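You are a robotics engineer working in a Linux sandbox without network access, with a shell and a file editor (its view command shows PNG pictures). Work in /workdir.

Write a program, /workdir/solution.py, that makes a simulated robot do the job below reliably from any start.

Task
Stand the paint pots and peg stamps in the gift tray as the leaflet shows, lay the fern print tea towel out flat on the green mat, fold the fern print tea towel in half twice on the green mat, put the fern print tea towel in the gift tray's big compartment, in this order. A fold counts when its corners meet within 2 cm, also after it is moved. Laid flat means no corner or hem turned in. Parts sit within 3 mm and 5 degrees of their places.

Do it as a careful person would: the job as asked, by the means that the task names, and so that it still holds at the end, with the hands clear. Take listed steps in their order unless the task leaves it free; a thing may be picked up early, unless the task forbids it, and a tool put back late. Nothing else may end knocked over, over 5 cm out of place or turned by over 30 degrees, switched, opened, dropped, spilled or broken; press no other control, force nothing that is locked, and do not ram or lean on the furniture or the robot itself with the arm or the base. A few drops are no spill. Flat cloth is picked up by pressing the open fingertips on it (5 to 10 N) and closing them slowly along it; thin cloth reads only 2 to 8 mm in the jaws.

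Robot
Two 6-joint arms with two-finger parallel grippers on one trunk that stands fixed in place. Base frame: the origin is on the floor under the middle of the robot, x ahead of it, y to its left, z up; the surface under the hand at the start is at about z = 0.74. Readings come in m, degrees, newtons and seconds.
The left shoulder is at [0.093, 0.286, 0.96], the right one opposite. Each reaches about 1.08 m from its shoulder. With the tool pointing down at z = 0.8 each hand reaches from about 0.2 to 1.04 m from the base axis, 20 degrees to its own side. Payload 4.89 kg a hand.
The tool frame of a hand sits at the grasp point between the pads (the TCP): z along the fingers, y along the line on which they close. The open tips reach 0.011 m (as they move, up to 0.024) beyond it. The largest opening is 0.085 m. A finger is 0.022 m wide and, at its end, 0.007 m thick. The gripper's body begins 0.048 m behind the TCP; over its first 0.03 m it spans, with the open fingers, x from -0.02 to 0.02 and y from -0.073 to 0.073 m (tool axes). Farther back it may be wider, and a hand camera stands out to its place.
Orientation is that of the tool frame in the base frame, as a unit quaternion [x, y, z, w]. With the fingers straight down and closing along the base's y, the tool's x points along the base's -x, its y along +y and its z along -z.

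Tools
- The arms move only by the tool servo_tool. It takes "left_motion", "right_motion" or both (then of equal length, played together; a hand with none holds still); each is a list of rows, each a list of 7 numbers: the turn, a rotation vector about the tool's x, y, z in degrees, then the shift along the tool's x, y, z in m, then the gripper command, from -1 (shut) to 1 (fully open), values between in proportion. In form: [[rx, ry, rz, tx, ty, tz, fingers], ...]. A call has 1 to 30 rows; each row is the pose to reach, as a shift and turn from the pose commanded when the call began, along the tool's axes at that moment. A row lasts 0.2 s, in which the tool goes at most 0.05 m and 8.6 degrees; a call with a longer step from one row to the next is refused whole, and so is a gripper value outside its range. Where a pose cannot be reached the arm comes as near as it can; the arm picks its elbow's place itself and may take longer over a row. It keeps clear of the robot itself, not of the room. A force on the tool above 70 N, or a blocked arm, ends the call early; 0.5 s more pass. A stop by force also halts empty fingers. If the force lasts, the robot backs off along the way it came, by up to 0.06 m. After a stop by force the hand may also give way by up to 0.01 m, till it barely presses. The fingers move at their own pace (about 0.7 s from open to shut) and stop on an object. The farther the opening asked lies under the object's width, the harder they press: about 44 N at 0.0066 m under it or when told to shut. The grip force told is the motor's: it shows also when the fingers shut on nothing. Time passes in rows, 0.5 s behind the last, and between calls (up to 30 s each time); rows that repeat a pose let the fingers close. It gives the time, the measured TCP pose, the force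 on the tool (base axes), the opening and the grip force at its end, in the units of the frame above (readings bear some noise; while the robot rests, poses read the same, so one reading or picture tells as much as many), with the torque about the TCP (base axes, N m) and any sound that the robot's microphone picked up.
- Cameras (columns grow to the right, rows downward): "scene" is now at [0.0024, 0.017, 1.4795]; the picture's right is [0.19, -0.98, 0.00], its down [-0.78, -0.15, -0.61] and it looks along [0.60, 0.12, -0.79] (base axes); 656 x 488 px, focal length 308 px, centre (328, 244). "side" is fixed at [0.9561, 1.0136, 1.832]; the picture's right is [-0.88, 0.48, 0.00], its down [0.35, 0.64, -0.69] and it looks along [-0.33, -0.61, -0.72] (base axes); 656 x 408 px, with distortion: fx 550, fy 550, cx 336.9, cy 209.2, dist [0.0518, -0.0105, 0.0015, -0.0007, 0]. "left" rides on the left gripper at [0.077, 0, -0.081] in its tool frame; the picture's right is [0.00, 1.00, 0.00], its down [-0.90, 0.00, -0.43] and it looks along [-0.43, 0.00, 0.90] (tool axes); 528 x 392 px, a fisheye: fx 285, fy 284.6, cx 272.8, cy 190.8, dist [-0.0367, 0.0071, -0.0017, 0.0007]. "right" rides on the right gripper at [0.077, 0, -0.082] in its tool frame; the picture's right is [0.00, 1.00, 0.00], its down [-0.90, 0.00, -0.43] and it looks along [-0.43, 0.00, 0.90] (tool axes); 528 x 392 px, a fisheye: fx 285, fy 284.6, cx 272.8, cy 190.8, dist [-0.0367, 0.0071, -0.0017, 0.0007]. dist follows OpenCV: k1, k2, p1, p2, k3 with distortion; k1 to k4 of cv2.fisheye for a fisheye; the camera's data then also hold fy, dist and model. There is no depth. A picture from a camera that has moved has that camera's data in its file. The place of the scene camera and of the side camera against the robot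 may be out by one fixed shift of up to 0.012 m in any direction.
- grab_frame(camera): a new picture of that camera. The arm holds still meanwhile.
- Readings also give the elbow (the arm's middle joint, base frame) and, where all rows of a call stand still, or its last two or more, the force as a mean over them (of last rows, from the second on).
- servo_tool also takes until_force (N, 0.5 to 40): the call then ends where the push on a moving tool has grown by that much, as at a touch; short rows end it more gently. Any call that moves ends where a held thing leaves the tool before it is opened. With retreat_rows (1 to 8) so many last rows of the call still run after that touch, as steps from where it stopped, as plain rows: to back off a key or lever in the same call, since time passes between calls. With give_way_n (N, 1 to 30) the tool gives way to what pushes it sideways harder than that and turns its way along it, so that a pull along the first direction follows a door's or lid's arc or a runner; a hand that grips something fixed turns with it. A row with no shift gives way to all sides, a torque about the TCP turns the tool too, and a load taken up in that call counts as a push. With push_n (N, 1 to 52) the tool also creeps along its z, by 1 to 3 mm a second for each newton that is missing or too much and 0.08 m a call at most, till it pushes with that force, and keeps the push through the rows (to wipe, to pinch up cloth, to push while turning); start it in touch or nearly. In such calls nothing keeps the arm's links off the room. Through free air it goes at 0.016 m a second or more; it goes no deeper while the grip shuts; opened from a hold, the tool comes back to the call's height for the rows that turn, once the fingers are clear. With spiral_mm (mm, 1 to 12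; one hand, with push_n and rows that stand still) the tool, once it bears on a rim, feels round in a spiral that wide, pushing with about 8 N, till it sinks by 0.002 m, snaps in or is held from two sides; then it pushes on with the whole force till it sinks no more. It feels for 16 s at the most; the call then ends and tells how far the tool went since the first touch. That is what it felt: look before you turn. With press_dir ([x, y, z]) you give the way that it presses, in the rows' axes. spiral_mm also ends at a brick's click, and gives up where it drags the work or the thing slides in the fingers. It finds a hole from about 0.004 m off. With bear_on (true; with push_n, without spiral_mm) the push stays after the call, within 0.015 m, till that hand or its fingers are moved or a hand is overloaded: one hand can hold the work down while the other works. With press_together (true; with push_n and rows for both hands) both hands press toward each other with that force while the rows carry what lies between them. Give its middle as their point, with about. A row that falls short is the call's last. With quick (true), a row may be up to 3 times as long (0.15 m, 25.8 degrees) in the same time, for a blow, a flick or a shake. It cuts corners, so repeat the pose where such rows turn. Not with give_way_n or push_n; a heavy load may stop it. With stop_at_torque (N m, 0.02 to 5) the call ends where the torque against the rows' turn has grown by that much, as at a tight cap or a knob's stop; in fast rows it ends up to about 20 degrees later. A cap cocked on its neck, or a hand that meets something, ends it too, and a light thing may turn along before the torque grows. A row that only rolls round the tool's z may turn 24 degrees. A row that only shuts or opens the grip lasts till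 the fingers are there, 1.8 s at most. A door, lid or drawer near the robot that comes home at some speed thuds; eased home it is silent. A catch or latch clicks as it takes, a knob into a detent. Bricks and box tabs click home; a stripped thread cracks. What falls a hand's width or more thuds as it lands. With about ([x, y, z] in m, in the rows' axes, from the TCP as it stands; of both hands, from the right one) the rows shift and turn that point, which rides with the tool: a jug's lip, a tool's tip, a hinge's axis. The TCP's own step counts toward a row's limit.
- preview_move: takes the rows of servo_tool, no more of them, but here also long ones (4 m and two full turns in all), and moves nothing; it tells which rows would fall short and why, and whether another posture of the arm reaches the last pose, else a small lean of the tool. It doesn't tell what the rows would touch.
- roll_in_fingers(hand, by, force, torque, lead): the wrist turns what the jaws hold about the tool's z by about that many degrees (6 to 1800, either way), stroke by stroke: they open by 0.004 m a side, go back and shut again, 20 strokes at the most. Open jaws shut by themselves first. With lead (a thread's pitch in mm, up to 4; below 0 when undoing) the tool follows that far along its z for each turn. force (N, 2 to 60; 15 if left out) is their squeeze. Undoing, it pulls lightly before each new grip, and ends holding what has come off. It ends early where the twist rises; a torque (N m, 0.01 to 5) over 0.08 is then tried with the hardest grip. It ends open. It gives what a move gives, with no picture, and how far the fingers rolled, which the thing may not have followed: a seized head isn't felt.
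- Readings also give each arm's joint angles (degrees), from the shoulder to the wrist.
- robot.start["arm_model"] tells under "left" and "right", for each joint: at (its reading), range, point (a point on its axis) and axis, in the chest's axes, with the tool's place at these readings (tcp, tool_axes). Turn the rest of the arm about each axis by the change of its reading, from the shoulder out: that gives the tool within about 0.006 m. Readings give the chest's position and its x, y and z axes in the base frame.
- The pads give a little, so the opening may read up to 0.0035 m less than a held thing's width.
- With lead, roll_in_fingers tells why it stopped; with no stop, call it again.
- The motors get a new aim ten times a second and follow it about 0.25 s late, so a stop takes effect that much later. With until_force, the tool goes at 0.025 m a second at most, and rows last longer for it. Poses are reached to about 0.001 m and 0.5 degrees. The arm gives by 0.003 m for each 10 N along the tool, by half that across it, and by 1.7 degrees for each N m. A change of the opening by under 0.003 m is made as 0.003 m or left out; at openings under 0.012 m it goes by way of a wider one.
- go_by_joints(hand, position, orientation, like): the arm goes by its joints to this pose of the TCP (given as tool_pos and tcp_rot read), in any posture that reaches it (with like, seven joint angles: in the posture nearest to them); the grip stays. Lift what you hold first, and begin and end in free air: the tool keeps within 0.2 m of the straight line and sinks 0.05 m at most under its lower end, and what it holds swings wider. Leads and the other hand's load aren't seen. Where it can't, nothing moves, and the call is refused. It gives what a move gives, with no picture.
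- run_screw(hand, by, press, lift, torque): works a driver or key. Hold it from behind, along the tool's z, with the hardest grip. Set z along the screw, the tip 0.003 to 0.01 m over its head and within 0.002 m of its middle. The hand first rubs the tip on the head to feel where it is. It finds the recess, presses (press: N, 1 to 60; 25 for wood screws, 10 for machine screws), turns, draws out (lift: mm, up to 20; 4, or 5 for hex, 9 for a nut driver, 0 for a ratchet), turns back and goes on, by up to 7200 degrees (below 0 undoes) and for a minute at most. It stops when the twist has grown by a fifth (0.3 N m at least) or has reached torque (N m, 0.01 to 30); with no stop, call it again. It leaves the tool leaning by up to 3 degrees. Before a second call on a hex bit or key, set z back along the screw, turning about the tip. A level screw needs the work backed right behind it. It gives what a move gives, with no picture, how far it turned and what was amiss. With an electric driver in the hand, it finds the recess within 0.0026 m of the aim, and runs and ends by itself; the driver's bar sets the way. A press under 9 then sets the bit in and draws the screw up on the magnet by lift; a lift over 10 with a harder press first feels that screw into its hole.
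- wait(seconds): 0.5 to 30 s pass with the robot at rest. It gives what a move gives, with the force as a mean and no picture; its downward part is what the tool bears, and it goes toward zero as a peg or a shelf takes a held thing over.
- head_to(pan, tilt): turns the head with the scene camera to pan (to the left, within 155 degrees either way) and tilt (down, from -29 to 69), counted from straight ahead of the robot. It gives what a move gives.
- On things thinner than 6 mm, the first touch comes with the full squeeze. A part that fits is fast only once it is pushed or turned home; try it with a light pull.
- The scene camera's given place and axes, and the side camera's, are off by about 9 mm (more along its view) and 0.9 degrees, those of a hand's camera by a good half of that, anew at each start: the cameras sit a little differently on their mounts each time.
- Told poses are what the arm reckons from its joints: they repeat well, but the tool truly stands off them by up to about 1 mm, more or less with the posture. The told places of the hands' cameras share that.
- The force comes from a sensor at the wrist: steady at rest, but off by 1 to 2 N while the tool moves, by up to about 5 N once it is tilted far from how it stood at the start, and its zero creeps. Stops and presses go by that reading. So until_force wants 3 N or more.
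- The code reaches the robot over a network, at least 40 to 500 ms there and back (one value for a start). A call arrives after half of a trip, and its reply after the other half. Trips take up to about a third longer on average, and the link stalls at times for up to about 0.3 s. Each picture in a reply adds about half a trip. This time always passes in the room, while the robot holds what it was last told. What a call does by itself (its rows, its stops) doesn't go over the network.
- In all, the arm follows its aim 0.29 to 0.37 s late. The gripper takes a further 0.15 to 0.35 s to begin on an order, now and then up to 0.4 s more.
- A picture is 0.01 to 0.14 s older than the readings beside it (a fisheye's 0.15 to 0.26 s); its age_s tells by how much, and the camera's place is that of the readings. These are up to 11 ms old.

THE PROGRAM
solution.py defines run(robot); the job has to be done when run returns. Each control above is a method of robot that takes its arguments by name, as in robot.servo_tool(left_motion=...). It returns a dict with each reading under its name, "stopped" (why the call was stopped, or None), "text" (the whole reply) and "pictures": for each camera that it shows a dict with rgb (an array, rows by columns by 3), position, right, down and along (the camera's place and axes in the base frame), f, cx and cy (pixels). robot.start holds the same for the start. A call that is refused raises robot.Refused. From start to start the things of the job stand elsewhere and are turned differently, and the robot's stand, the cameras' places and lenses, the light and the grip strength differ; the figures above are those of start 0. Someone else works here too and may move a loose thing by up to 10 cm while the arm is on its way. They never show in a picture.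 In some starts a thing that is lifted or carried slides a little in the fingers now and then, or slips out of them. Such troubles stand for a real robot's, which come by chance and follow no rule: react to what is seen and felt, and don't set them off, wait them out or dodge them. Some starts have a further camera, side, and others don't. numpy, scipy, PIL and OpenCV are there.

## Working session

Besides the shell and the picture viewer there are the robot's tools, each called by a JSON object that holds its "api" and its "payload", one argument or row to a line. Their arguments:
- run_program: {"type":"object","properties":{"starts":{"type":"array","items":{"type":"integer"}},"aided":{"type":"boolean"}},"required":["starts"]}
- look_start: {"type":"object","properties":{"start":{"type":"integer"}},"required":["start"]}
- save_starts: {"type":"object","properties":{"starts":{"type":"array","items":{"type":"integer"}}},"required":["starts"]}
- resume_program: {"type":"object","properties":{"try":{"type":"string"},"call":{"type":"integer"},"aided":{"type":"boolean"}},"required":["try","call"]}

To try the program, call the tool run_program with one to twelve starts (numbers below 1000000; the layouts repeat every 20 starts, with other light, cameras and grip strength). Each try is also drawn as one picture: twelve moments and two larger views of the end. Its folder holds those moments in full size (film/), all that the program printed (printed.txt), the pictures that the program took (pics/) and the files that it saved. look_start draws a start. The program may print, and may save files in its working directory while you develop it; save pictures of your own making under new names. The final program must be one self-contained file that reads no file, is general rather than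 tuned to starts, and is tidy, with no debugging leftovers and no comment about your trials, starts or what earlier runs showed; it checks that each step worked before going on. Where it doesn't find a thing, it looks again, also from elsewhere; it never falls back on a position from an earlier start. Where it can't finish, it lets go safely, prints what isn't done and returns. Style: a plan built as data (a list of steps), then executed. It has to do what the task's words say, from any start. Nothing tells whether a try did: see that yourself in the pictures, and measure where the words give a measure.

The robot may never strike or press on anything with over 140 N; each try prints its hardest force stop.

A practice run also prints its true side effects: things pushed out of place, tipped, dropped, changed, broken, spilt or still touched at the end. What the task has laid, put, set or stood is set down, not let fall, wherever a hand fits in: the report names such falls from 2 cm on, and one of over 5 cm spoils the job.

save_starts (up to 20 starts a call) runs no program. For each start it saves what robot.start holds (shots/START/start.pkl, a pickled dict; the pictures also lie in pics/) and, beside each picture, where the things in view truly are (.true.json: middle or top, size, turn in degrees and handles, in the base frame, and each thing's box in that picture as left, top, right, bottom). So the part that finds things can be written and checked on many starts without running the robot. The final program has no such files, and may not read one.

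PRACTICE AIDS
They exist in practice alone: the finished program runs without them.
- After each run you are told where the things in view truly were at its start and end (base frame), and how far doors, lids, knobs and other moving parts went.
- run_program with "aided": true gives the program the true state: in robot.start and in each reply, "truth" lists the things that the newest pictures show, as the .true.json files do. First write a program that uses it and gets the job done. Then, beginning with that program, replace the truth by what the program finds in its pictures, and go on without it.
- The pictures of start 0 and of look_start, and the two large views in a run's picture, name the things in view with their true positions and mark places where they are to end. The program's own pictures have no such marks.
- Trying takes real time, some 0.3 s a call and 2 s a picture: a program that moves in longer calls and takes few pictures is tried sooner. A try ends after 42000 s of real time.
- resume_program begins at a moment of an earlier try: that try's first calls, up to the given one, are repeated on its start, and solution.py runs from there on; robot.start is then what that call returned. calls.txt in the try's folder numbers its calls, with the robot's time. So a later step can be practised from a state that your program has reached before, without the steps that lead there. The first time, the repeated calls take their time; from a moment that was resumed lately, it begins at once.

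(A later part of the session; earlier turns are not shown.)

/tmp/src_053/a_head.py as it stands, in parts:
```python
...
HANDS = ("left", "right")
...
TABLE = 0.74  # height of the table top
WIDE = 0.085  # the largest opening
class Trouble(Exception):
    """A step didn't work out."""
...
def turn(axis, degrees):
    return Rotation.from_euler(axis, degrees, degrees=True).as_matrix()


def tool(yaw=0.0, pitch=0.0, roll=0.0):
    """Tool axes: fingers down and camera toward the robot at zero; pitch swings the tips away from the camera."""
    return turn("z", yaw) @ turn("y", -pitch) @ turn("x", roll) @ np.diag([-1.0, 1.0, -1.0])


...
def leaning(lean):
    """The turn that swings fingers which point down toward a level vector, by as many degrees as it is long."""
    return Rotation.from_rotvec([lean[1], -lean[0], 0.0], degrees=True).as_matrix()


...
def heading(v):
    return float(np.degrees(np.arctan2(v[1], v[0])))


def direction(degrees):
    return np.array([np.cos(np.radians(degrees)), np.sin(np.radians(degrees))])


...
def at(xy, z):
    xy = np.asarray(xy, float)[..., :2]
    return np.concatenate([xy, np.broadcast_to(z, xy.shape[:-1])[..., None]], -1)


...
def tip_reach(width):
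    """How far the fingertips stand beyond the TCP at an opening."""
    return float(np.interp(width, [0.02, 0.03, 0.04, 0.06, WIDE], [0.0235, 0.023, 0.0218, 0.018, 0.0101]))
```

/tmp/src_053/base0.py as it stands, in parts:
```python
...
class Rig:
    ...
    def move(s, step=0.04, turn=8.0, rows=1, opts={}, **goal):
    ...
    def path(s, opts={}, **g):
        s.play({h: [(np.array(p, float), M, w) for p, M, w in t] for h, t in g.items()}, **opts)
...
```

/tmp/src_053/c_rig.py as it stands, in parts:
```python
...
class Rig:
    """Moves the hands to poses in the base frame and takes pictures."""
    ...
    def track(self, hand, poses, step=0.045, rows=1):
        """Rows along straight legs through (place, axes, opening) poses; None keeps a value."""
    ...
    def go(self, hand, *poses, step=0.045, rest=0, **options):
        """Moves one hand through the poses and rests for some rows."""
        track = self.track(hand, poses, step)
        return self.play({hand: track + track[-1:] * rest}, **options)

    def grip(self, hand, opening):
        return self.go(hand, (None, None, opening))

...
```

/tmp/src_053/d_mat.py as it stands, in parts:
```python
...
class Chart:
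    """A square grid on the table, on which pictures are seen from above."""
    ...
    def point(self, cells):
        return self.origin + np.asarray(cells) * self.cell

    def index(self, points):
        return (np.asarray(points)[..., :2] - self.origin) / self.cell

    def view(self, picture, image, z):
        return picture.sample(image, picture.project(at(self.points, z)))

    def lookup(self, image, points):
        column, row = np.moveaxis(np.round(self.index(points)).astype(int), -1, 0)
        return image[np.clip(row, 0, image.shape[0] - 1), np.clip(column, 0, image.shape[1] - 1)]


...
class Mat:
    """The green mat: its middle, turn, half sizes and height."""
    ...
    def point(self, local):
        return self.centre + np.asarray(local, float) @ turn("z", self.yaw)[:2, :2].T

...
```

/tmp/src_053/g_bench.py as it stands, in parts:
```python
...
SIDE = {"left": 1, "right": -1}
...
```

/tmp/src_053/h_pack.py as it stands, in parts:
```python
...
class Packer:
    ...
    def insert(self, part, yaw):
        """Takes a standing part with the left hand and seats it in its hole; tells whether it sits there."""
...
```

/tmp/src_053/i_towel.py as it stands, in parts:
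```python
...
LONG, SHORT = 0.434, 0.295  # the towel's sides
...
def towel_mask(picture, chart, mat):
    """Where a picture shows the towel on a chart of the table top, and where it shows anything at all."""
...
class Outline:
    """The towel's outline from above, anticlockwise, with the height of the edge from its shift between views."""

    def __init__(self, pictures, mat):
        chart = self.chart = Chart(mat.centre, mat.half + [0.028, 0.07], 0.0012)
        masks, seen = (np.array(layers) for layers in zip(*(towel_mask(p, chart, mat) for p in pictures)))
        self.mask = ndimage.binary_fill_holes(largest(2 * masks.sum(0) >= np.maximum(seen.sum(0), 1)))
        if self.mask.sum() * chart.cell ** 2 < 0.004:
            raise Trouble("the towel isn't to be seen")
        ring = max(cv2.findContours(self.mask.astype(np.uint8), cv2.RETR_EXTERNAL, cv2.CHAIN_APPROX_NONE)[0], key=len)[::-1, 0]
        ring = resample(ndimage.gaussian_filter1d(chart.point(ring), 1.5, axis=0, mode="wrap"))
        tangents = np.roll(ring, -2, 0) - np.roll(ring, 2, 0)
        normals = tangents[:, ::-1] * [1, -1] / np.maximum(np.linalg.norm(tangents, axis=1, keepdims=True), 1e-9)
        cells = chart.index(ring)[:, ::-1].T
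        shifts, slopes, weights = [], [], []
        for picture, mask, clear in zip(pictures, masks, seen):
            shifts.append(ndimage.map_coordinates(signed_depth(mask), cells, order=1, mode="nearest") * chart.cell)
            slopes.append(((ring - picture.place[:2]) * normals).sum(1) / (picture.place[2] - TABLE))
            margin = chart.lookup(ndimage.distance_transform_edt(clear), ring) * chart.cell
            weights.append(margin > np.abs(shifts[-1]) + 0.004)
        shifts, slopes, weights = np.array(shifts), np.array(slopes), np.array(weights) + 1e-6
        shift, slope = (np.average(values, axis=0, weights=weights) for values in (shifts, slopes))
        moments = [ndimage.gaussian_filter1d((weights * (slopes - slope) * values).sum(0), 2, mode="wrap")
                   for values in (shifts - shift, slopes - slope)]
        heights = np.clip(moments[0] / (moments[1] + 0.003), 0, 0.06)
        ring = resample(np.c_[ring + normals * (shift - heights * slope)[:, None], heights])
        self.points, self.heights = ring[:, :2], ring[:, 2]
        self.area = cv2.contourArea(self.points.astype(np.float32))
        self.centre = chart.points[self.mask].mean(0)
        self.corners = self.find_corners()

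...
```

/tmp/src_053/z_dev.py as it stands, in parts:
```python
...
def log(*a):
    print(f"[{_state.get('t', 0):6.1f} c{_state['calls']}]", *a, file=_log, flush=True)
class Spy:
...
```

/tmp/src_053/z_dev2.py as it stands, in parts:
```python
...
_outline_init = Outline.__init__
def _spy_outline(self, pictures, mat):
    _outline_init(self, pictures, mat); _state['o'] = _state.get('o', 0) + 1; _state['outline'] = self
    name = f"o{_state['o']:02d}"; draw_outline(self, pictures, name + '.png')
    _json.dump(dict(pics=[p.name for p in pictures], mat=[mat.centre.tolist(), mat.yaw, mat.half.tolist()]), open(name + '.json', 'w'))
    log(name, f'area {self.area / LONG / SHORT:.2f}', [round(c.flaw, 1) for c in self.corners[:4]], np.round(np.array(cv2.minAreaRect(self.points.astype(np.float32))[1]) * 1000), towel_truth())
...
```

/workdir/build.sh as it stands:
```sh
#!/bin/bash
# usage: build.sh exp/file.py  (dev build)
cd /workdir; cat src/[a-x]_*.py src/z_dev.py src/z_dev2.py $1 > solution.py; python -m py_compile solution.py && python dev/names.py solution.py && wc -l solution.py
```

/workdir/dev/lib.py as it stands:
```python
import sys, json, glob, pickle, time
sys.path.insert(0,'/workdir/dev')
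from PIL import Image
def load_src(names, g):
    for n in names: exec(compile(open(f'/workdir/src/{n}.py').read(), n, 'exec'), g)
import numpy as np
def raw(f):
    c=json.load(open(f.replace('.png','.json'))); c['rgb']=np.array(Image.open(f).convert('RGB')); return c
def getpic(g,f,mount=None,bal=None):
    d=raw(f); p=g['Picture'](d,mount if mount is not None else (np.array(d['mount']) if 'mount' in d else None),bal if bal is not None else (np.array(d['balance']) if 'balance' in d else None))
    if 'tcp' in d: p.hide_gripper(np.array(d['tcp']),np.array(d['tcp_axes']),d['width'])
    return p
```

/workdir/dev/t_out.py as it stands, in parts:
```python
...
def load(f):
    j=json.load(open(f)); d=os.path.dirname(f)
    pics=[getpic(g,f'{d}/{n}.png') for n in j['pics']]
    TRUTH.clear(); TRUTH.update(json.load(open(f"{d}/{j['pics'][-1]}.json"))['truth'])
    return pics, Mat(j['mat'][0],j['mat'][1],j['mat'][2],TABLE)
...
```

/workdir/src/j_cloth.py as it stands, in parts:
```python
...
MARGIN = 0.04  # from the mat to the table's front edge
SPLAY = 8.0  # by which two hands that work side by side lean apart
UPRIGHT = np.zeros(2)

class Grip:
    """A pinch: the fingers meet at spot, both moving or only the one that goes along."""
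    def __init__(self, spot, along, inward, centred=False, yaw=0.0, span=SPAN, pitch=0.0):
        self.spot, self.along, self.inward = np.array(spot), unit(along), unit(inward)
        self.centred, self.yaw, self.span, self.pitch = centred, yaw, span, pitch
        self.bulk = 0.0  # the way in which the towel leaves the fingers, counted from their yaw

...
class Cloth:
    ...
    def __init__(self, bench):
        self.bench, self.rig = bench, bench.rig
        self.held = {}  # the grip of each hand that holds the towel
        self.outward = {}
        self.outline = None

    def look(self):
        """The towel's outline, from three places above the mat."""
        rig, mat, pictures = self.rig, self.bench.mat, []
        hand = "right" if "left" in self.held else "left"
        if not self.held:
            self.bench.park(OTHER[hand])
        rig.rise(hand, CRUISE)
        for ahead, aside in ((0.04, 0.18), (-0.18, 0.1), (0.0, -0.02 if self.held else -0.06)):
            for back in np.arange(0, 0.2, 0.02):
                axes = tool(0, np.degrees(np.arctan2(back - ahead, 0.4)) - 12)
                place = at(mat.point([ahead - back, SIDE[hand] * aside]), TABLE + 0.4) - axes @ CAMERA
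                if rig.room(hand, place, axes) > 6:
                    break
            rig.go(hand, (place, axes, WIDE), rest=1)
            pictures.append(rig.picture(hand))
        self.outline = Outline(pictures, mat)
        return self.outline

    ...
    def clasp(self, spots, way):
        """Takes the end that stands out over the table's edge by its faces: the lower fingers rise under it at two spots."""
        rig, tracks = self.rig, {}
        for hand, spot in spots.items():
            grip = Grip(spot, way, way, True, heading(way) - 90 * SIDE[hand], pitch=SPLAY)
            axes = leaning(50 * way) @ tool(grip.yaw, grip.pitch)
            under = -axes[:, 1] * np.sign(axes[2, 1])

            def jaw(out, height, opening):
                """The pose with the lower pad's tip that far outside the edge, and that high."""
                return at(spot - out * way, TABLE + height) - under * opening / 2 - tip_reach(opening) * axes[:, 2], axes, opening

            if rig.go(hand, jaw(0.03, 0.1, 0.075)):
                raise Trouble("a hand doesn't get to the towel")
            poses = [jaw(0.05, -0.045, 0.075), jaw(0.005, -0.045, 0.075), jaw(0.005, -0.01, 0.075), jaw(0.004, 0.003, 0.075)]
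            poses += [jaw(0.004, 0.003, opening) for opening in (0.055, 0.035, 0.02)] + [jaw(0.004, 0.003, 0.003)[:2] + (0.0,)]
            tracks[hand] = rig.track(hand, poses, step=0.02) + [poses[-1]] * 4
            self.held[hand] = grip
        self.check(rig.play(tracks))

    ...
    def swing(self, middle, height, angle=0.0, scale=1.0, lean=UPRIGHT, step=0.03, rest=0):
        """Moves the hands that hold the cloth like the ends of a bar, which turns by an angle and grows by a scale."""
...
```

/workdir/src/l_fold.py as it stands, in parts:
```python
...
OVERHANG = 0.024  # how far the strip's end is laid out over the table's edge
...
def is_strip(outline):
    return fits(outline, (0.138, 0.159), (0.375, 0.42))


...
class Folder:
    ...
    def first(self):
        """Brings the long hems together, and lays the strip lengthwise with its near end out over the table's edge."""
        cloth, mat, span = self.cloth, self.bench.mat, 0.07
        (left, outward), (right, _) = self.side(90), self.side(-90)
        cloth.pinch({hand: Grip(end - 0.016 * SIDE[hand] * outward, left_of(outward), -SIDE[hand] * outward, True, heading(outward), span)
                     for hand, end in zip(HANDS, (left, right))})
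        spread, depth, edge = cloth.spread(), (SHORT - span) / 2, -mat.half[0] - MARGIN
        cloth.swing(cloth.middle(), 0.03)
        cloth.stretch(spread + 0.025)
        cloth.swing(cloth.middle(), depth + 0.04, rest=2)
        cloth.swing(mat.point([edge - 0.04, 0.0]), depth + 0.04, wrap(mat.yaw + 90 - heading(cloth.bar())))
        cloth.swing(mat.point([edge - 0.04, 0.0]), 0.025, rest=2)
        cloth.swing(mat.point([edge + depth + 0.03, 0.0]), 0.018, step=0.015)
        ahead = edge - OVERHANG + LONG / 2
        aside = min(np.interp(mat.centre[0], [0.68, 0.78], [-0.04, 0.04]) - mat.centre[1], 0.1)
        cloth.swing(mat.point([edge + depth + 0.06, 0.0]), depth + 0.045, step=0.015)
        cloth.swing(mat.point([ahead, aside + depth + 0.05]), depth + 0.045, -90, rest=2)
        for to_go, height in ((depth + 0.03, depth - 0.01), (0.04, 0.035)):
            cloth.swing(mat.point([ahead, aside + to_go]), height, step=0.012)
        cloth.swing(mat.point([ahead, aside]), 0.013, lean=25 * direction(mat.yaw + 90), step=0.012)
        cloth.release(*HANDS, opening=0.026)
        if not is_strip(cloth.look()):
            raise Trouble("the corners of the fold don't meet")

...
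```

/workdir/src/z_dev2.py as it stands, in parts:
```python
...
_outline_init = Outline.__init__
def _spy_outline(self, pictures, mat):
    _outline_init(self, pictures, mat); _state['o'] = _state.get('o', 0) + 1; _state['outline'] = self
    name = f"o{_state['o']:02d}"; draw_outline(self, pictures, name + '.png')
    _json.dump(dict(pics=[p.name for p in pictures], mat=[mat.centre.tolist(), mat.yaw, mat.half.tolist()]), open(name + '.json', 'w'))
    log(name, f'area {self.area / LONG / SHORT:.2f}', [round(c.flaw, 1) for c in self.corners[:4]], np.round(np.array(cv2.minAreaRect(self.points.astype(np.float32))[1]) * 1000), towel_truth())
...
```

View /workdir/dev/m.png

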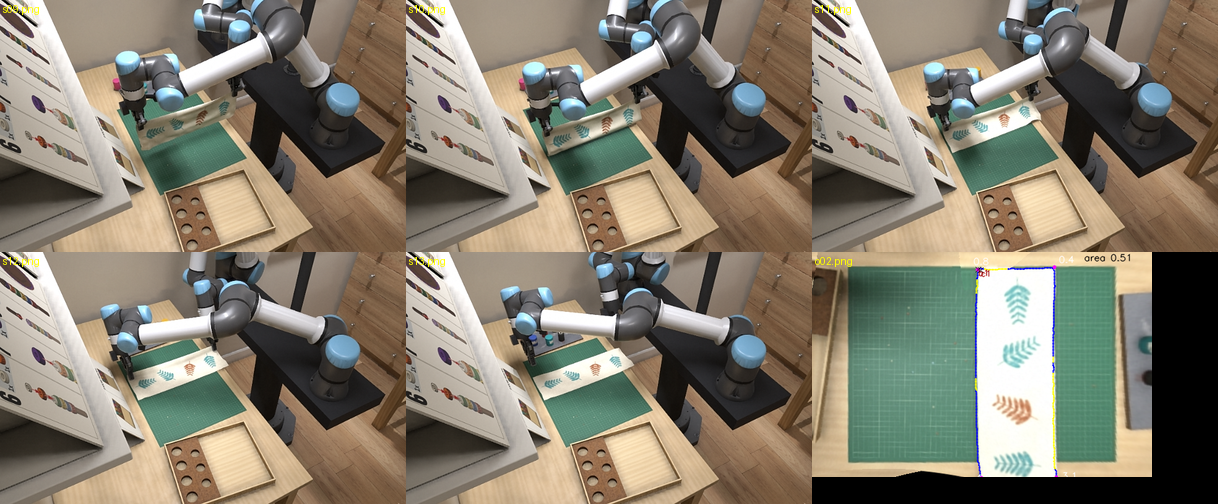

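```bash
cd /workdir; cat > exp/pv.py <<'E'
def rows_to(rig, hand, poses):
    origin, frame = rig.aim[hand]
    return [np.r_[Rotation.from_matrix(frame.T @ axes).as_rotvec(degrees=True), frame.T @ (place - origin), np.clip(2 * opening / WIDE - 1, -1, 1)].tolist() for place, axes, opening in poses]
@guarded
def run(robot):
    spy = Spy(robot); rig = Rig(spy); first = True
    for xe in (0.345, 0.395, 0.445, 0.545):
        def jaw(hand, tilt, yaw, splay, out, height, opening, y0=0.0):
            s = SIDE[hand]; axes = turn('z', -s * yaw) @ leaning([tilt, 0]) @ tool(-90 * s, splay); under = -axes[:, 1] * np.sign(axes[2, 1])
            return np.array([xe - out, y0 + s * 0.06, TABLE + height]) - under * opening / 2 - tip_reach(opening) * axes[:, 2], axes, opening
        rig.move(**{h: (jaw(h, 10, 0, 8, 0.03, 0.2, 0.075)[0] + [0, 0.1 * SIDE[h], 0], *jaw(h, 10, 0, 8, 0.03, 0.2, 0.075)[1:]) for h in HANDS})
        r = rig.move(**{h: jaw(h, 10, 0, 8, 0.03, 0.12, 0.075) for h in HANDS})
        for yaw, splay in ((0, 0), (0, 10), (0, 20), (30, 0), (50, 0), (70, 0), (90, 0)):
            line = []
            for tilt in (25, 30, 35, 40, 45, 50):
                rep = robot.preview_move(**{h + '_motion': rows_to(rig, h, [jaw(h, tilt, yaw, splay, 0.03, 0.06, 0.075), jaw(h, tilt, yaw, splay, 0.035, -0.025, 0.075), jaw(h, tilt, yaw, splay, 0.004, 0.003, 0.075)]) for h in HANDS})
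                if first or (tilt == 50 and yaw == 0 and splay == 10): log({k: v for k, v in rep.items() if k not in ('pictures', 'truth')}); first = False
                line.append(rep['text'])
            _json.dump(line, open(f'pv_{xe}_{yaw}_{splay}.json', 'w'))
E
./build.sh exp/pv.py
```

```text
ATTR? outline min 545
2246 solution.py
```

{"api": "run_program", "payload": {
  "starts": [0]
}}

```text
start 0: the program ran to its end; ended at 51 s after 176 calls; force stops 0; side effects: none; picture: runs/057_start0/film.png
truly, at the start (base frame, m): gift tray middle [0.612, 0.49, 0.754], turned -98.0 degrees; teal fabric paint pot middle [0.612, -0.24, 0.771], turned -87.0 degrees; yellow fabric paint pot middle [0.47, -0.307, 0.771], turned 51.0 degrees; pink fabric paint pot middle [0.711, -0.329, 0.771], turned -5.0 degrees; blue fabric paint pot middle [0.679, -0.273, 0.771], turned -115.0 degrees; green peg stamp middle [0.555, -0.323, 0.771], turned 93.0 degrees; red peg stamp middle [0.611, -0.309, 0.771], turned 152.0 degrees; black peg stamp middle [0.55, -0.244, 0.771], turned 173.0 degrees; fern print tea towel middle [0.574, -0.001, 0.761], its own corners [[0.685, 0.059, 0.75], [0.612, -0.033, 0.741], [0.479, -0.048, 0.741], [0.48, 0.116, 0.744]], 24% lying open; green mat top [0.575, 0.07, 0.74], turned -90.0 degrees; gift tray's big compartment top [0.552, 0.498, 0.745], turned -98.0 degrees; small parts board middle [0.584, -0.282, 0.744], turned -87.0 degrees; gift set leaflet middle [0.902, 0.068, 0.873], turned -89.0 degrees
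truly, at the end (base frame, m): gift tray middle [0.612, 0.49, 0.754], turned -98.0 degrees; teal fabric paint pot middle [0.612, -0.24, 0.771], turned -87.0 degrees; yellow fabric paint pot middle [0.47, -0.307, 0.771], turned 51.0 degrees; pink fabric paint pot middle [0.711, -0.329, 0.771], turned -5.0 degrees; blue fabric paint pot middle [0.679, -0.273, 0.771], turned -115.0 degrees; green peg stamp middle [0.555, -0.323, 0.771], turned 93.0 degrees; red peg stamp middle [0.611, -0.309, 0.771], turned 152.0 degrees; black peg stamp middle [0.55, -0.244, 0.771], turned 173.0 degrees; fern print tea towel middle [0.574, -0.001, 0.761], its own corners [[0.685, 0.059, 0.75], [0.612, -0.033, 0.741], [0.479, -0.048, 0.741], [0.48, 0.116, 0.744]], 24% lying open; green mat top [0.575, 0.07, 0.74], turned -90.0 degrees; gift tray's big compartment top [0.552, 0.498, 0.745], turned -98.0 degrees; small parts board middle [0.584, -0.282, 0.744], turned -87.0 degrees; gift set leaflet middle [0.902, 0.068, 0.873], turned -89.0 degrees
t 41.6 real 52
```

```bash
cd /workdir; cut -c1-900 runs/057_start0/log.txt | head -4
```

```text
[   4.7 c2] {'stopped': None, 'text': 'every row is in reach', 'every row is in reach': ''}
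[   4.7 c2] {'stopped': None, 'text': "left hand would fall short: row 2, 3 (row 2: the arm would meet the robot's body; short by 0.027 m and 0.0 degrees; no clear posture reaches the last pose from here; it does with the tool turned by [2.0, 15.0, -2.0] degrees about the base axes)\nright hand would fall short: row 2 (row 2: the arm would meet the robot's body; short by 0.025 m and 0.0 degrees; another posture of the arm reaches the last pose)", 'left hand would fall short': "row 2, 3 (row 2: the arm would meet the robot's body; short by 0.027 m and 0.0 degrees; no clear posture reaches the last pose from here; it does with the tool turned by [2.0, 15.0, -2.0] degrees about the base axes)", 'right hand would fall short': "row 2 (row 2: the arm would meet the robot's body; short by 0.025 m and 0.0 degrees; another posture of the arm reaches the last pose)"}
[  16.9 c4] {'stopped': None, 'text': "left hand would fall short: row 2, 3 (row 2: the arm would meet the robot's body; short by 0.031 m and 0.0 degrees; no clear posture reaches the last pose from here; it does with the tool turned by [2.0, 15.0, -2.0] degrees about the base axes)\nright hand would fall short: row 2, 3 (row 2: the arm would meet the robot's body; short by 0.029 m and 0.0 degrees; no clear posture reaches the last pose from here; it does with the tool turned by [-10.0, 0.0, -11.0] degrees about the base axes)", 'left hand would fall short': "row 2, 3 (row 2: the arm would meet the robot's body; short by 0.031 m and 0.0 degrees; no clear posture reaches the last pose from here; it does with the tool turned by [2.0, 15.0, -2.0] degrees about the base axes)", 'right hand would fall short': "row 2, 3 (row 2: the arm would meet the robot's body; short by 0.029 m and 0.0 degr
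[  29.2 c6] {'stopped': None, 'text': "left hand would fall short: row 2 (row 2: the arm would meet the robot's body; short by 0.024 m and 0.0 degrees; another posture of the arm reaches the last pose)\nright hand would fall short: row 2 (row 2: the arm would meet the robot's body; short by 0.024 m and 0.0 degrees; another posture of the arm reaches the last pose)", 'left hand would fall short': "row 2 (row 2: the arm would meet the robot's body; short by 0.024 m and 0.0 degrees; another posture of the arm reaches the last pose)", 'right hand would fall short': "row 2 (row 2: the arm would meet the robot's body; short by 0.024 m and 0.0 degrees; another posture of the arm reaches the last pose)"}
```

```bash
cd /workdir; python - <<'E'
import json,glob,re
for xe in (0.345,0.395,0.445,0.545):
  for yaw, splay in ((0, 0), (0, 10), (0, 20), (30, 0), (50, 0), (70, 0), (90, 0)):
    L=json.load(open(f'runs/057_start0/pv_{xe}_{yaw}_{splay}.json'))
    def short(t):
        if 'every row' in t: return 'ok'
        return '/'.join(f"{m[0][0]}{m[1].replace(', ','')}{'B' if 'body' in m[2] else 'A' if 'other' in m[2] else '?'}{float(m[3])*1000:.0f}" for m in re.findall(r"(\w+) hand would fall short: row ([\d, ]+) \(row \d: ([^;]*); short by ([\d.]+)",t)) or t[:40]
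    print(xe,yaw,splay,*[f'{short(t):16s}' for t in L])
E
```

```text
0.345 0 0 ok               ok               ok               ok               ok               l2B7/r2B5       
0.345 0 10 ok               ok               ok               ok               l2B7/r2B5        l23B27/r2B25    
0.345 0 20 ok               ok               ok               l2B8/r2B8        l2B27/r2B25      l23B45/r23B44   
0.345 30 0 ok               ok               ok               ok               l2B11/r2B9       l23B32/r23B31   
0.345 50 0 ok               ok               ok               ok               l2B9/r2B8        l23B31/r2B29    
0.345 70 0 ok               ok               ok               ok               ok               l2B11/r2B9      
0.345 90 0 ok               ok               ok               ok               ok               ok              
0.395 0 0 ok               ok               ok               ok               ok               l2B13/r2B12     
0.395 0 10 ok               ok               ok               ok               l2B11/r2B9       l23B31/r23B29   
0.395 0 20 ok               ok               ok               l2B9/r2B8        l2B28/r2B27      l23B47/r23B45   
0.395 30 0 ok               ok               ok               ok               l2B12/r2B11      l23B33/r23B32   
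0.395 50 0 ok               ok               ok               ok               ok               l2B21/r2B21     
0.395 70 0 ok               ok               ok               ok               ok               ok              
0.395 90 0 ok               ok               ok               ok               ok               ok              
0.445 0 0 ok               ok               ok               ok               ok               l2B16/r2B15     
0.445 0 10 ok               ok               ok               ok               ok               l2B24/r2B24     
0.445 0 20 ok               ok               ok               ok               ok               l2B29/r2B29     
0.445 30 0 ok               ok               ok               ok               ok               l2B11/r2B11     
0.445 50 0 ok               ok               ok               ok               ok               ok              
0.445 70 0 ok               ok               ok               ok               ok               ok              
0.445 90 0 ok               ok               ok               ok               ok               ok              
0.545 0 0 ok               ok               ok               ok               ok               ok              
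0.545 0 10 ok               ok               ok               ok               ok               ok              
0.545 0 20 ok               ok               ok               ok               ok               ok              
0.545 30 0 ok               ok               ok               ok               ok               ok              
0.545 50 0 ok               ok               ok               ok               ok               ok              
0.545 70 0 ok               ok               ok               ok               ok               ok              
0.545 90 0 ok               ok               ok               ok               ok               ok              
```

```bash
cd /workdir; python - <<'E'
import sys; sys.path.insert(0,'/workdir/dev')
from lib import *
g={}; load_src(['a_head','b_camera','c_rig','d_mat','e_parts','f_tray','g_bench','i_towel'],g); globals().update(g)
d='runs/056_start0'; o=json.load(open(f'{d}/o02.json')); mat=Mat(*o['mat'],TABLE)
ch=Chart(mat.centre,mat.half+[0.07,0.02],0.0012); rows=[[],[]]
for n in o['pics']:
    p=getpic(g,f'{d}/{n}.png'); im=ch.view(p,p.rgb,TABLE).astype(np.uint8); m,seen=towel_mask(p,ch,mat)
    rows[0].append(im.transpose(1,0,2)[::-1,::-1]); rows[1].append((np.stack([m*255,m*255,seen*120],-1)).astype(np.uint8).transpose(1,0,2)[::-1,::-1])
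    print([ch.lookup(im,mat.point([[a,s] for s in (0.1,-0.08,-0.2)])).tolist() for a in (0.1,0.21)])
Image.fromarray(np.vstack([np.hstack(r) for r in rows])).resize((1200,740)).save('dev/m.png')
E
```

```text
[[[103, 145, 124], [242, 254, 252], [99, 153, 126]], [[207, 178, 141], [245, 217, 171], [244, 216, 168]]]
[[[103, 157, 131], [241, 255, 255], [106, 163, 135]], [[234, 204, 158], [253, 228, 177], [255, 231, 181]]]
[[[60, 89, 73], [163, 168, 153], [98, 142, 119]], [[67, 55, 36], [228, 198, 155], [237, 208, 163]]]
```

View /workdir/dev/m.png

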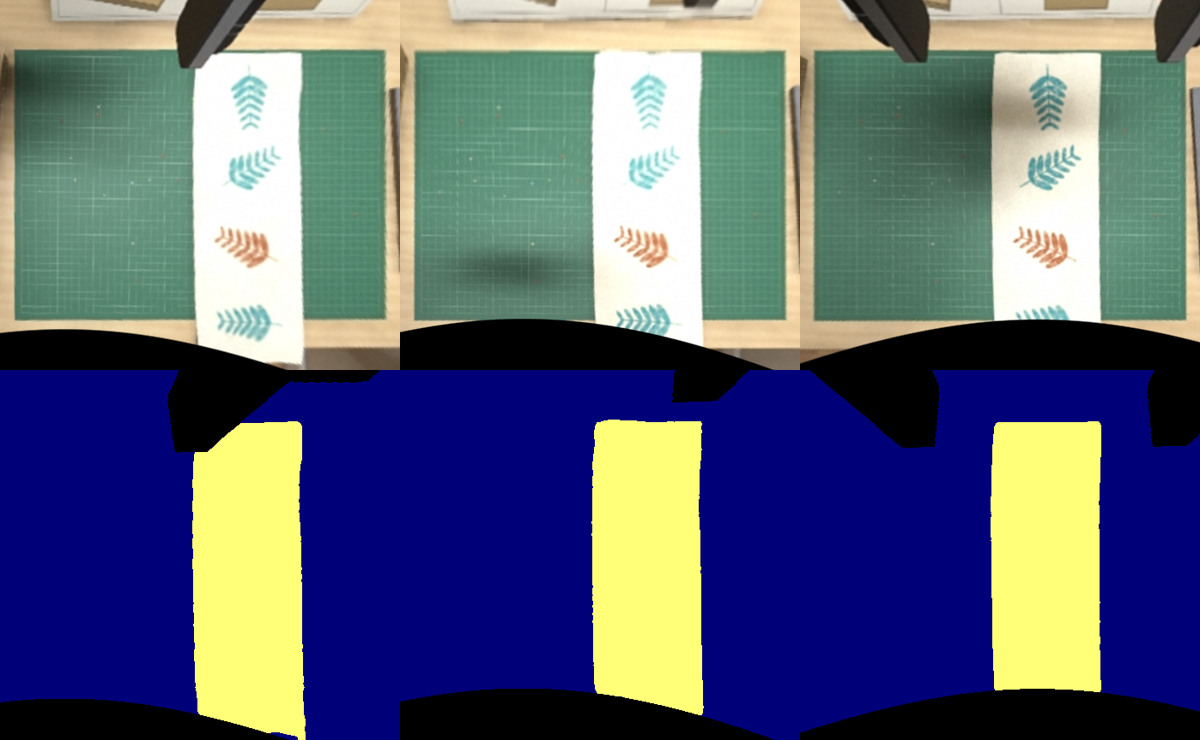

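```bash
cd /workdir; python - <<'E'
s=open('src/j_cloth.py').read()
s=s.replace('''    def look(self):
        """The towel's outline, from three places above the mat."""''','''    def look(self, nearer=0.0):
        """The towel's outline, from three places above the mat; the view reaches that much nearer to the robot."""''')
s=s.replace("np.degrees(np.arctan2(back - ahead, 0.4)) - 12)","np.degrees(np.arctan2(back - ahead - nearer, 0.4)) - 12)")
s=s.replace("self.outline = Outline(pictures, mat)","self.outline = Outline(pictures, mat, nearer)")
s=s.replace('''SPLAY = 8.0  # by which two hands that work side by side lean apart
''','')
a=s.index("            grip = Grip(spot, way, way, True"); b=s.index("            tracks[hand] = rig.track(hand, poses, step=0.02)")
s=s[:a]+'''            grip = Grip(spot, way, way, True, heading(way) - 90 * SIDE[hand])
            axes = leaning(38 * way) @ tool(grip.yaw)
            under = -axes[:, 1] * np.sign(axes[2, 1])

            def jaw(out, height, opening):
                """The pose with the lower pad's tip that far outside the edge, and that high."""
                return at(spot - out * way, TABLE + height) - under * opening / 2 - tip_reach(opening) * axes[:, 2], axes, opening

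            if rig.go(hand, jaw(0.03, 0.1, 0.07)):
                raise Trouble("a hand doesn't get to the towel")
            poses = [jaw(0.035, -0.028, 0.07), jaw(0.008, -0.028, 0.07), jaw(0.006, -0.012, 0.07), jaw(0.004, 0.003, 0.07)]
            for wider, opening in ((0.07, 0.05), (0.05, 0.03), (0.03, 0.012), (0.012, 0.0)):
                poses += [jaw(0.004, 0.003, wider)[:2] + (opening,), jaw(0.004, 0.003, max(opening, 0.003))[:2] + (opening,)]
'''+s[b:]
s=s.replace("+ [poses[-1]] * 4","+ poses[-1:] * 2")
open('src/j_cloth.py','w').write(s)
s=open('src/i_towel.py').read()
s=s.replace('''    def __init__(self, pictures, mat):
        chart = self.chart = Chart(mat.centre, mat.half + [0.028, 0.07], 0.0012)''','''    def __init__(self, pictures, mat, nearer=0.0):
        chart = self.chart = Chart(mat.point([-nearer / 2, 0.0]), mat.half + [0.028 + nearer / 2, 0.07], 0.0012)''')
open('src/i_towel.py','w').write(s)
s=open('src/z_dev.py').read()+open('src/z_dev2.py').read()
for f in ('src/z_dev.py','src/z_dev2.py'):
    s=open(f).read().replace("def _spy_outline(self, pictures, mat):\n    _outline_init(self, pictures, mat);","def _spy_outline(self, pictures, mat, *a):\n    _outline_init(self, pictures, mat, *a);"); open(f,'w').write(s)
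s=open('src/l_fold.py').read()
s=s.replace("ahead = edge - OVERHANG + LONG / 2","ahead = edge + LONG / 2")
s=s.replace('''        cloth.swing(mat.point([ahead, aside]), 0.013, lean=25 * direction(mat.yaw + 90), step=0.012)
''','''        cloth.swing(mat.point([ahead, aside + 0.005]), 0.018, step=0.012)
        cloth.swing(mat.point([ahead - OVERHANG, aside]), 0.013, lean=25 * direction(mat.yaw + 90), step=0.008)
''').replace("if not is_strip(cloth.look()):","if not is_strip(cloth.look(0.07)):").replace("(0.375, 0.42))","(0.415, 0.448))")
open('src/l_fold.py','w').write(s)
E
grep -n "class Chart" -A22 src/b_camera.py | head -40; dev/x.sh r16 'name, bench, rig, cloth = resumed(robot); folds(bench, cloth, 0, 2)'
```

```text
ATTR? outline min 545
2276 solution.py
```

```bash
cd /workdir && wc -l src/*.py solution.py && cat src/l_fold.py
```

```text
    88 src/a_head.py
    72 src/b_camera.py
    85 src/base0.py
   147 src/c_rig.py
   151 src/d_mat.py
   211 src/e_parts.py
    89 src/f_tray.py
    89 src/g_bench.py
   386 src/h_pack.py
   176 src/i_towel.py
   332 src/j_cloth.py
   168 src/k_spread.py
   119 src/l_fold.py
    45 src/m_plan.py
    56 src/z_dev.py
    99 src/z_dev2.py
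  2276 solution.py
  4589 total
# ---------------------------------------------------------------- folding the towel and putting it in the tray

OVERHANG = 0.024  # how far the strip's end is laid out over the table's edge


def fits(outline, width, length):
    """Whether an outline is a rectangle whose sides lie within the (least, most) of a width and a length."""
    least, most = np.array([width, width, length, length]).T
    return bool((least < outline.sides()).all() and (outline.sides() < most).all() and outline.gaps().max() < 0.02)


def is_strip(outline):
    return fits(outline, (0.138, 0.159), (0.415, 0.448))


def is_quarter(outline):
    return fits(outline, (0.138, 0.167), (0.204, 0.231))


def is_stowed(points):
    """Whether the towel's points, in the tray's axes, fill a quarter's rectangle inside the big compartment."""
    if len(points) < 100 or (np.abs(points - COMPARTMENT) > COMPARTMENT_HALF + 0.01).any(1).mean() > 0.005:
        return False
    width, length = sorted(cv2.minAreaRect(points.astype(np.float32))[1])
    return 0.135 < width < 0.178 and 0.195 < length < 0.242 and cv2.contourArea(cv2.convexHull(points.astype(np.float32))) > 0.88 * width * length


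class Folder:
    """Folds by pinching up both ends of the middle line and drawing the hanging halves onto the mat together."""

    def __init__(self, cloth):
        self.cloth, self.rig, self.bench = cloth, cloth.rig, cloth.bench

    def side(self, angle):
        """The middle and the outward normal of the towel's side that faces most nearly that way on the mat."""
        frame, way = self.cloth.outline.frame(), direction(self.bench.mat.yaw + angle)
        sides = [((first + last) / 2, left_of(unit(first - last))) for first, last in zip(frame, np.roll(frame, -1, 0))]
        return max(sides, key=lambda side: side[1] @ way)

    def first(self):
        """Brings the long hems together, and lays the strip lengthwise with its near end out over the table's edge."""
        cloth, mat, span = self.cloth, self.bench.mat, 0.07
        (left, outward), (right, _) = self.side(90), self.side(-90)
        cloth.pinch({hand: Grip(end - 0.016 * SIDE[hand] * outward, left_of(outward), -SIDE[hand] * outward, True, heading(outward), span)
                     for hand, end in zip(HANDS, (left, right))})
        spread, depth, edge = cloth.spread(), (SHORT - span) / 2, -mat.half[0] - MARGIN
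        cloth.swing(cloth.middle(), 0.03)
        cloth.stretch(spread + 0.025)
        cloth.swing(cloth.middle(), depth + 0.04, rest=2)
        cloth.swing(mat.point([edge - 0.04, 0.0]), depth + 0.04, wrap(mat.yaw + 90 - heading(cloth.bar())))
        cloth.swing(mat.point([edge - 0.04, 0.0]), 0.025, rest=2)
        cloth.swing(mat.point([edge + depth + 0.03, 0.0]), 0.018, step=0.015)
        ahead = edge + LONG / 2
        aside = min(np.interp(mat.centre[0], [0.68, 0.78], [-0.04, 0.04]) - mat.centre[1], 0.1)
        cloth.swing(mat.point([edge + depth + 0.06, 0.0]), depth + 0.045, step=0.015)
        cloth.swing(mat.point([ahead, aside + depth + 0.05]), depth + 0.045, -90, rest=2)
        for to_go, height in ((depth + 0.03, depth - 0.01), (0.04, 0.035)):
            cloth.swing(mat.point([ahead, aside + to_go]), height, step=0.012)
        cloth.swing(mat.point([ahead, aside + 0.005]), 0.018, step=0.012)
        cloth.swing(mat.point([ahead - OVERHANG, aside]), 0.013, lean=25 * direction(mat.yaw + 90), step=0.008)
        cloth.release(*HANDS, opening=0.026)
        if not is_strip(cloth.look(0.07)):
            raise Trouble("the corners of the fold don't meet")

    def second(self):
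        """Takes the strip's near end, draws the strip in and lays that end on the far one."""
        cloth, mat = self.cloth, self.bench.mat
        (far, _), (left, outward), (right, inward) = self.side(0), self.side(90), self.side(-90)
        way, edge = left_of(unit(inward - outward)), (mat.point([-mat.half[0] - MARGIN, 0.0]), direction(mat.yaw + 90))
        spots = {"left": crossing((left - 0.016 * outward, way), edge), "right": crossing((right - 0.014 * inward, way), edge)}
        cloth.clasp(spots, direction(mat.yaw))
        crease, skew = far - LONG / 2 * way, wrap(heading(way) + 90 - heading(cloth.bar()))
        radius, across = (crease - cloth.middle()[:2]) @ way, (cloth.middle()[:2] - crease) @ left_of(way)
        pull = mat.local(far)[0] - np.clip(0.8 - mat.centre[0], 0.05, 0.11)
        pivot = crease - pull * way + across * left_of(way)
        cloth.swing(pivot - radius * way, 0.012, lean=25 * way, step=0.015)
        for angle in (35, 70, 105, 140, 165, 180):
            along, height = radius * direction(180 - angle) * [1.0, 0.9]
            cloth.swing(pivot + along * way, 0.01 + height, 2 * skew / 6, lean=(25 - angle * 55 / 180) * way, step=0.02)
        self.rig.move(rest=1, **{h: (None, None, 0.014) for h in HANDS})
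        self.rig.move(step=0.008, **{h: (self.rig.aim[h][0] + at(0.035 * way, 0.0),) for h in HANDS})
        cloth.release(*HANDS, opening=0.014)
        if not is_quarter(cloth.look()):
            raise Trouble("the corners of the fold don't meet")

    def way_in(self, outward):
        """The way along the big compartment that the left hand can best take the towel's crease."""
        cloth, tray = self.cloth, self.bench.tray

        def merit(way):
            yaw = cloth.held["left"].yaw + wrap(heading(way) - heading(outward))
            places = [at(tray.point(COMPARTMENT) + along * way, TABLE + height) for along, height in ((-0.17, 0.28), (0.1, 0.04))]
            return min(20, *(self.rig.room("left", place, tool(yaw)) for place in places)) - 0.1 * abs(yaw)

        return max((direction(tray.yaw), direction(tray.yaw + 180)), key=merit)

    def stow(self):
        """Takes all layers at the second crease, and draws the towel over the tray's rim into the big compartment."""
        cloth, tray = self.cloth, self.bench.tray
        crease, outward = self.side(180)
        length = cloth.outline.sides()[2:].mean()
        self.bench.park("right")
        self.rig.rise("left", CRUISE)
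        cloth.scoop("left", crease, outward)
        depth, way = length - SCOOP, self.way_in(outward)
        rim, lean = tray.point(COMPARTMENT) - tray.half[0] * way, -25 * way
        cloth.swing(cloth.middle()[:2] - 0.15 * depth * outward, 0.5 * depth, step=0.02)
        cloth.swing(cloth.middle()[:2] - 0.4 * depth * outward, depth + 0.07, step=0.02)
        cloth.swing(rim - 0.035 * way, depth + 0.07, wrap(heading(way) - heading(outward)), lean=lean)
        cloth.swing(rim - 0.035 * way, depth + 0.008, lean=lean, rest=3)
        for along, height in ((0.23, 0.85), (0.45, 0.72), (0.65, 0.45), (0.76, 0.2)):
            cloth.swing(rim + along * depth * way, TRAY_RIM - TABLE + height * depth, lean=lean, step=0.015)
        cloth.swing(tray.point(COMPARTMENT) + (depth - length / 2 - 0.002) * way, 0.02, lean=lean, step=0.012)
        cloth.release("left", opening=0.02)
        if not is_stowed(tray.local(cloth.look_at_tray()[0])):
            raise Trouble("the towel doesn't lie neatly in the big compartment")
```

{"api": "resume_program", "payload": {
  "try": "032_start0",
  "call": 141,
  "aided": true
}}

```text
start 0: the program ran to its end; ended at 433 s after 85 calls; force stops 0; side effects: none; picture: runs/058_start0/film.png
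truly, at the start (base frame, m): gift tray middle [0.612, 0.49, 0.754], turned -98.0 degrees; teal fabric paint pot middle [0.612, -0.24, 0.771], turned -87.0 degrees; yellow fabric paint pot middle [0.47, -0.307, 0.771], turned 51.0 degrees; pink fabric paint pot middle [0.711, -0.329, 0.771], turned -5.0 degrees; blue fabric paint pot middle [0.679, -0.273, 0.771], turned -115.0 degrees; green peg stamp middle [0.555, -0.323, 0.771], turned 93.0 degrees; red peg stamp middle [0.611, -0.309, 0.771], turned 152.0 degrees; black peg stamp middle [0.55, -0.244, 0.771], turned 173.0 degrees; fern print tea towel middle [0.574, -0.001, 0.761], its own corners [[0.685, 0.059, 0.75], [0.612, -0.033, 0.741], [0.479, -0.048, 0.741], [0.48, 0.116, 0.744]], 24% lying open; green mat top [0.575, 0.07, 0.74], turned -90.0 degrees; gift tray's big compartment top [0.552, 0.498, 0.745], turned -98.0 degrees; small parts board middle [0.584, -0.282, 0.744], turned -87.0 degrees; gift set leaflet middle [0.902, 0.068, 0.873], turned -89.0 degrees
truly, at the end (base frame, m): gift tray middle [0.612, 0.49, 0.754], turned -98.0 degrees; teal fabric paint pot middle [0.612, -0.24, 0.771], turned -87.0 degrees; yellow fabric paint pot middle [0.47, -0.307, 0.771], turned 51.0 degrees; pink fabric paint pot middle [0.711, -0.329, 0.771], turned -5.0 degrees; blue fabric paint pot middle [0.679, -0.273, 0.771], turned -115.0 degrees; green peg stamp middle [0.555, -0.323, 0.771], turned 93.0 degrees; red peg stamp middle [0.611, -0.309, 0.771], turned 152.0 degrees; black peg stamp middle [0.55, -0.244, 0.771], turned 173.0 degrees; fern print tea towel middle [0.601, 0.006, 0.744], its own corners [[0.735, 0.072, 0.742], [0.679, 0.071, 0.742], [0.678, 0.066, 0.741], [0.731, 0.068,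 0.744]], 29% lying open; green mat top [0.575, 0.07, 0.74], turned -90.0 degrees; gift tray's big compartment top [0.552, 0.498, 0.745], turned -98.0 degrees; small parts board middle [0.584, -0.282, 0.744], turned -87.0 degrees; gift set leaflet middle [0.902, 0.068, 0.873], turned -89.0 degrees
ab 432 cd 433 bc 4 da 8 ac 431 bd 434
the corners of the fold don't meet
ab 56 cd 53 bc 5 da 6 ac 57 bd 52
t 432.3 real 655
```

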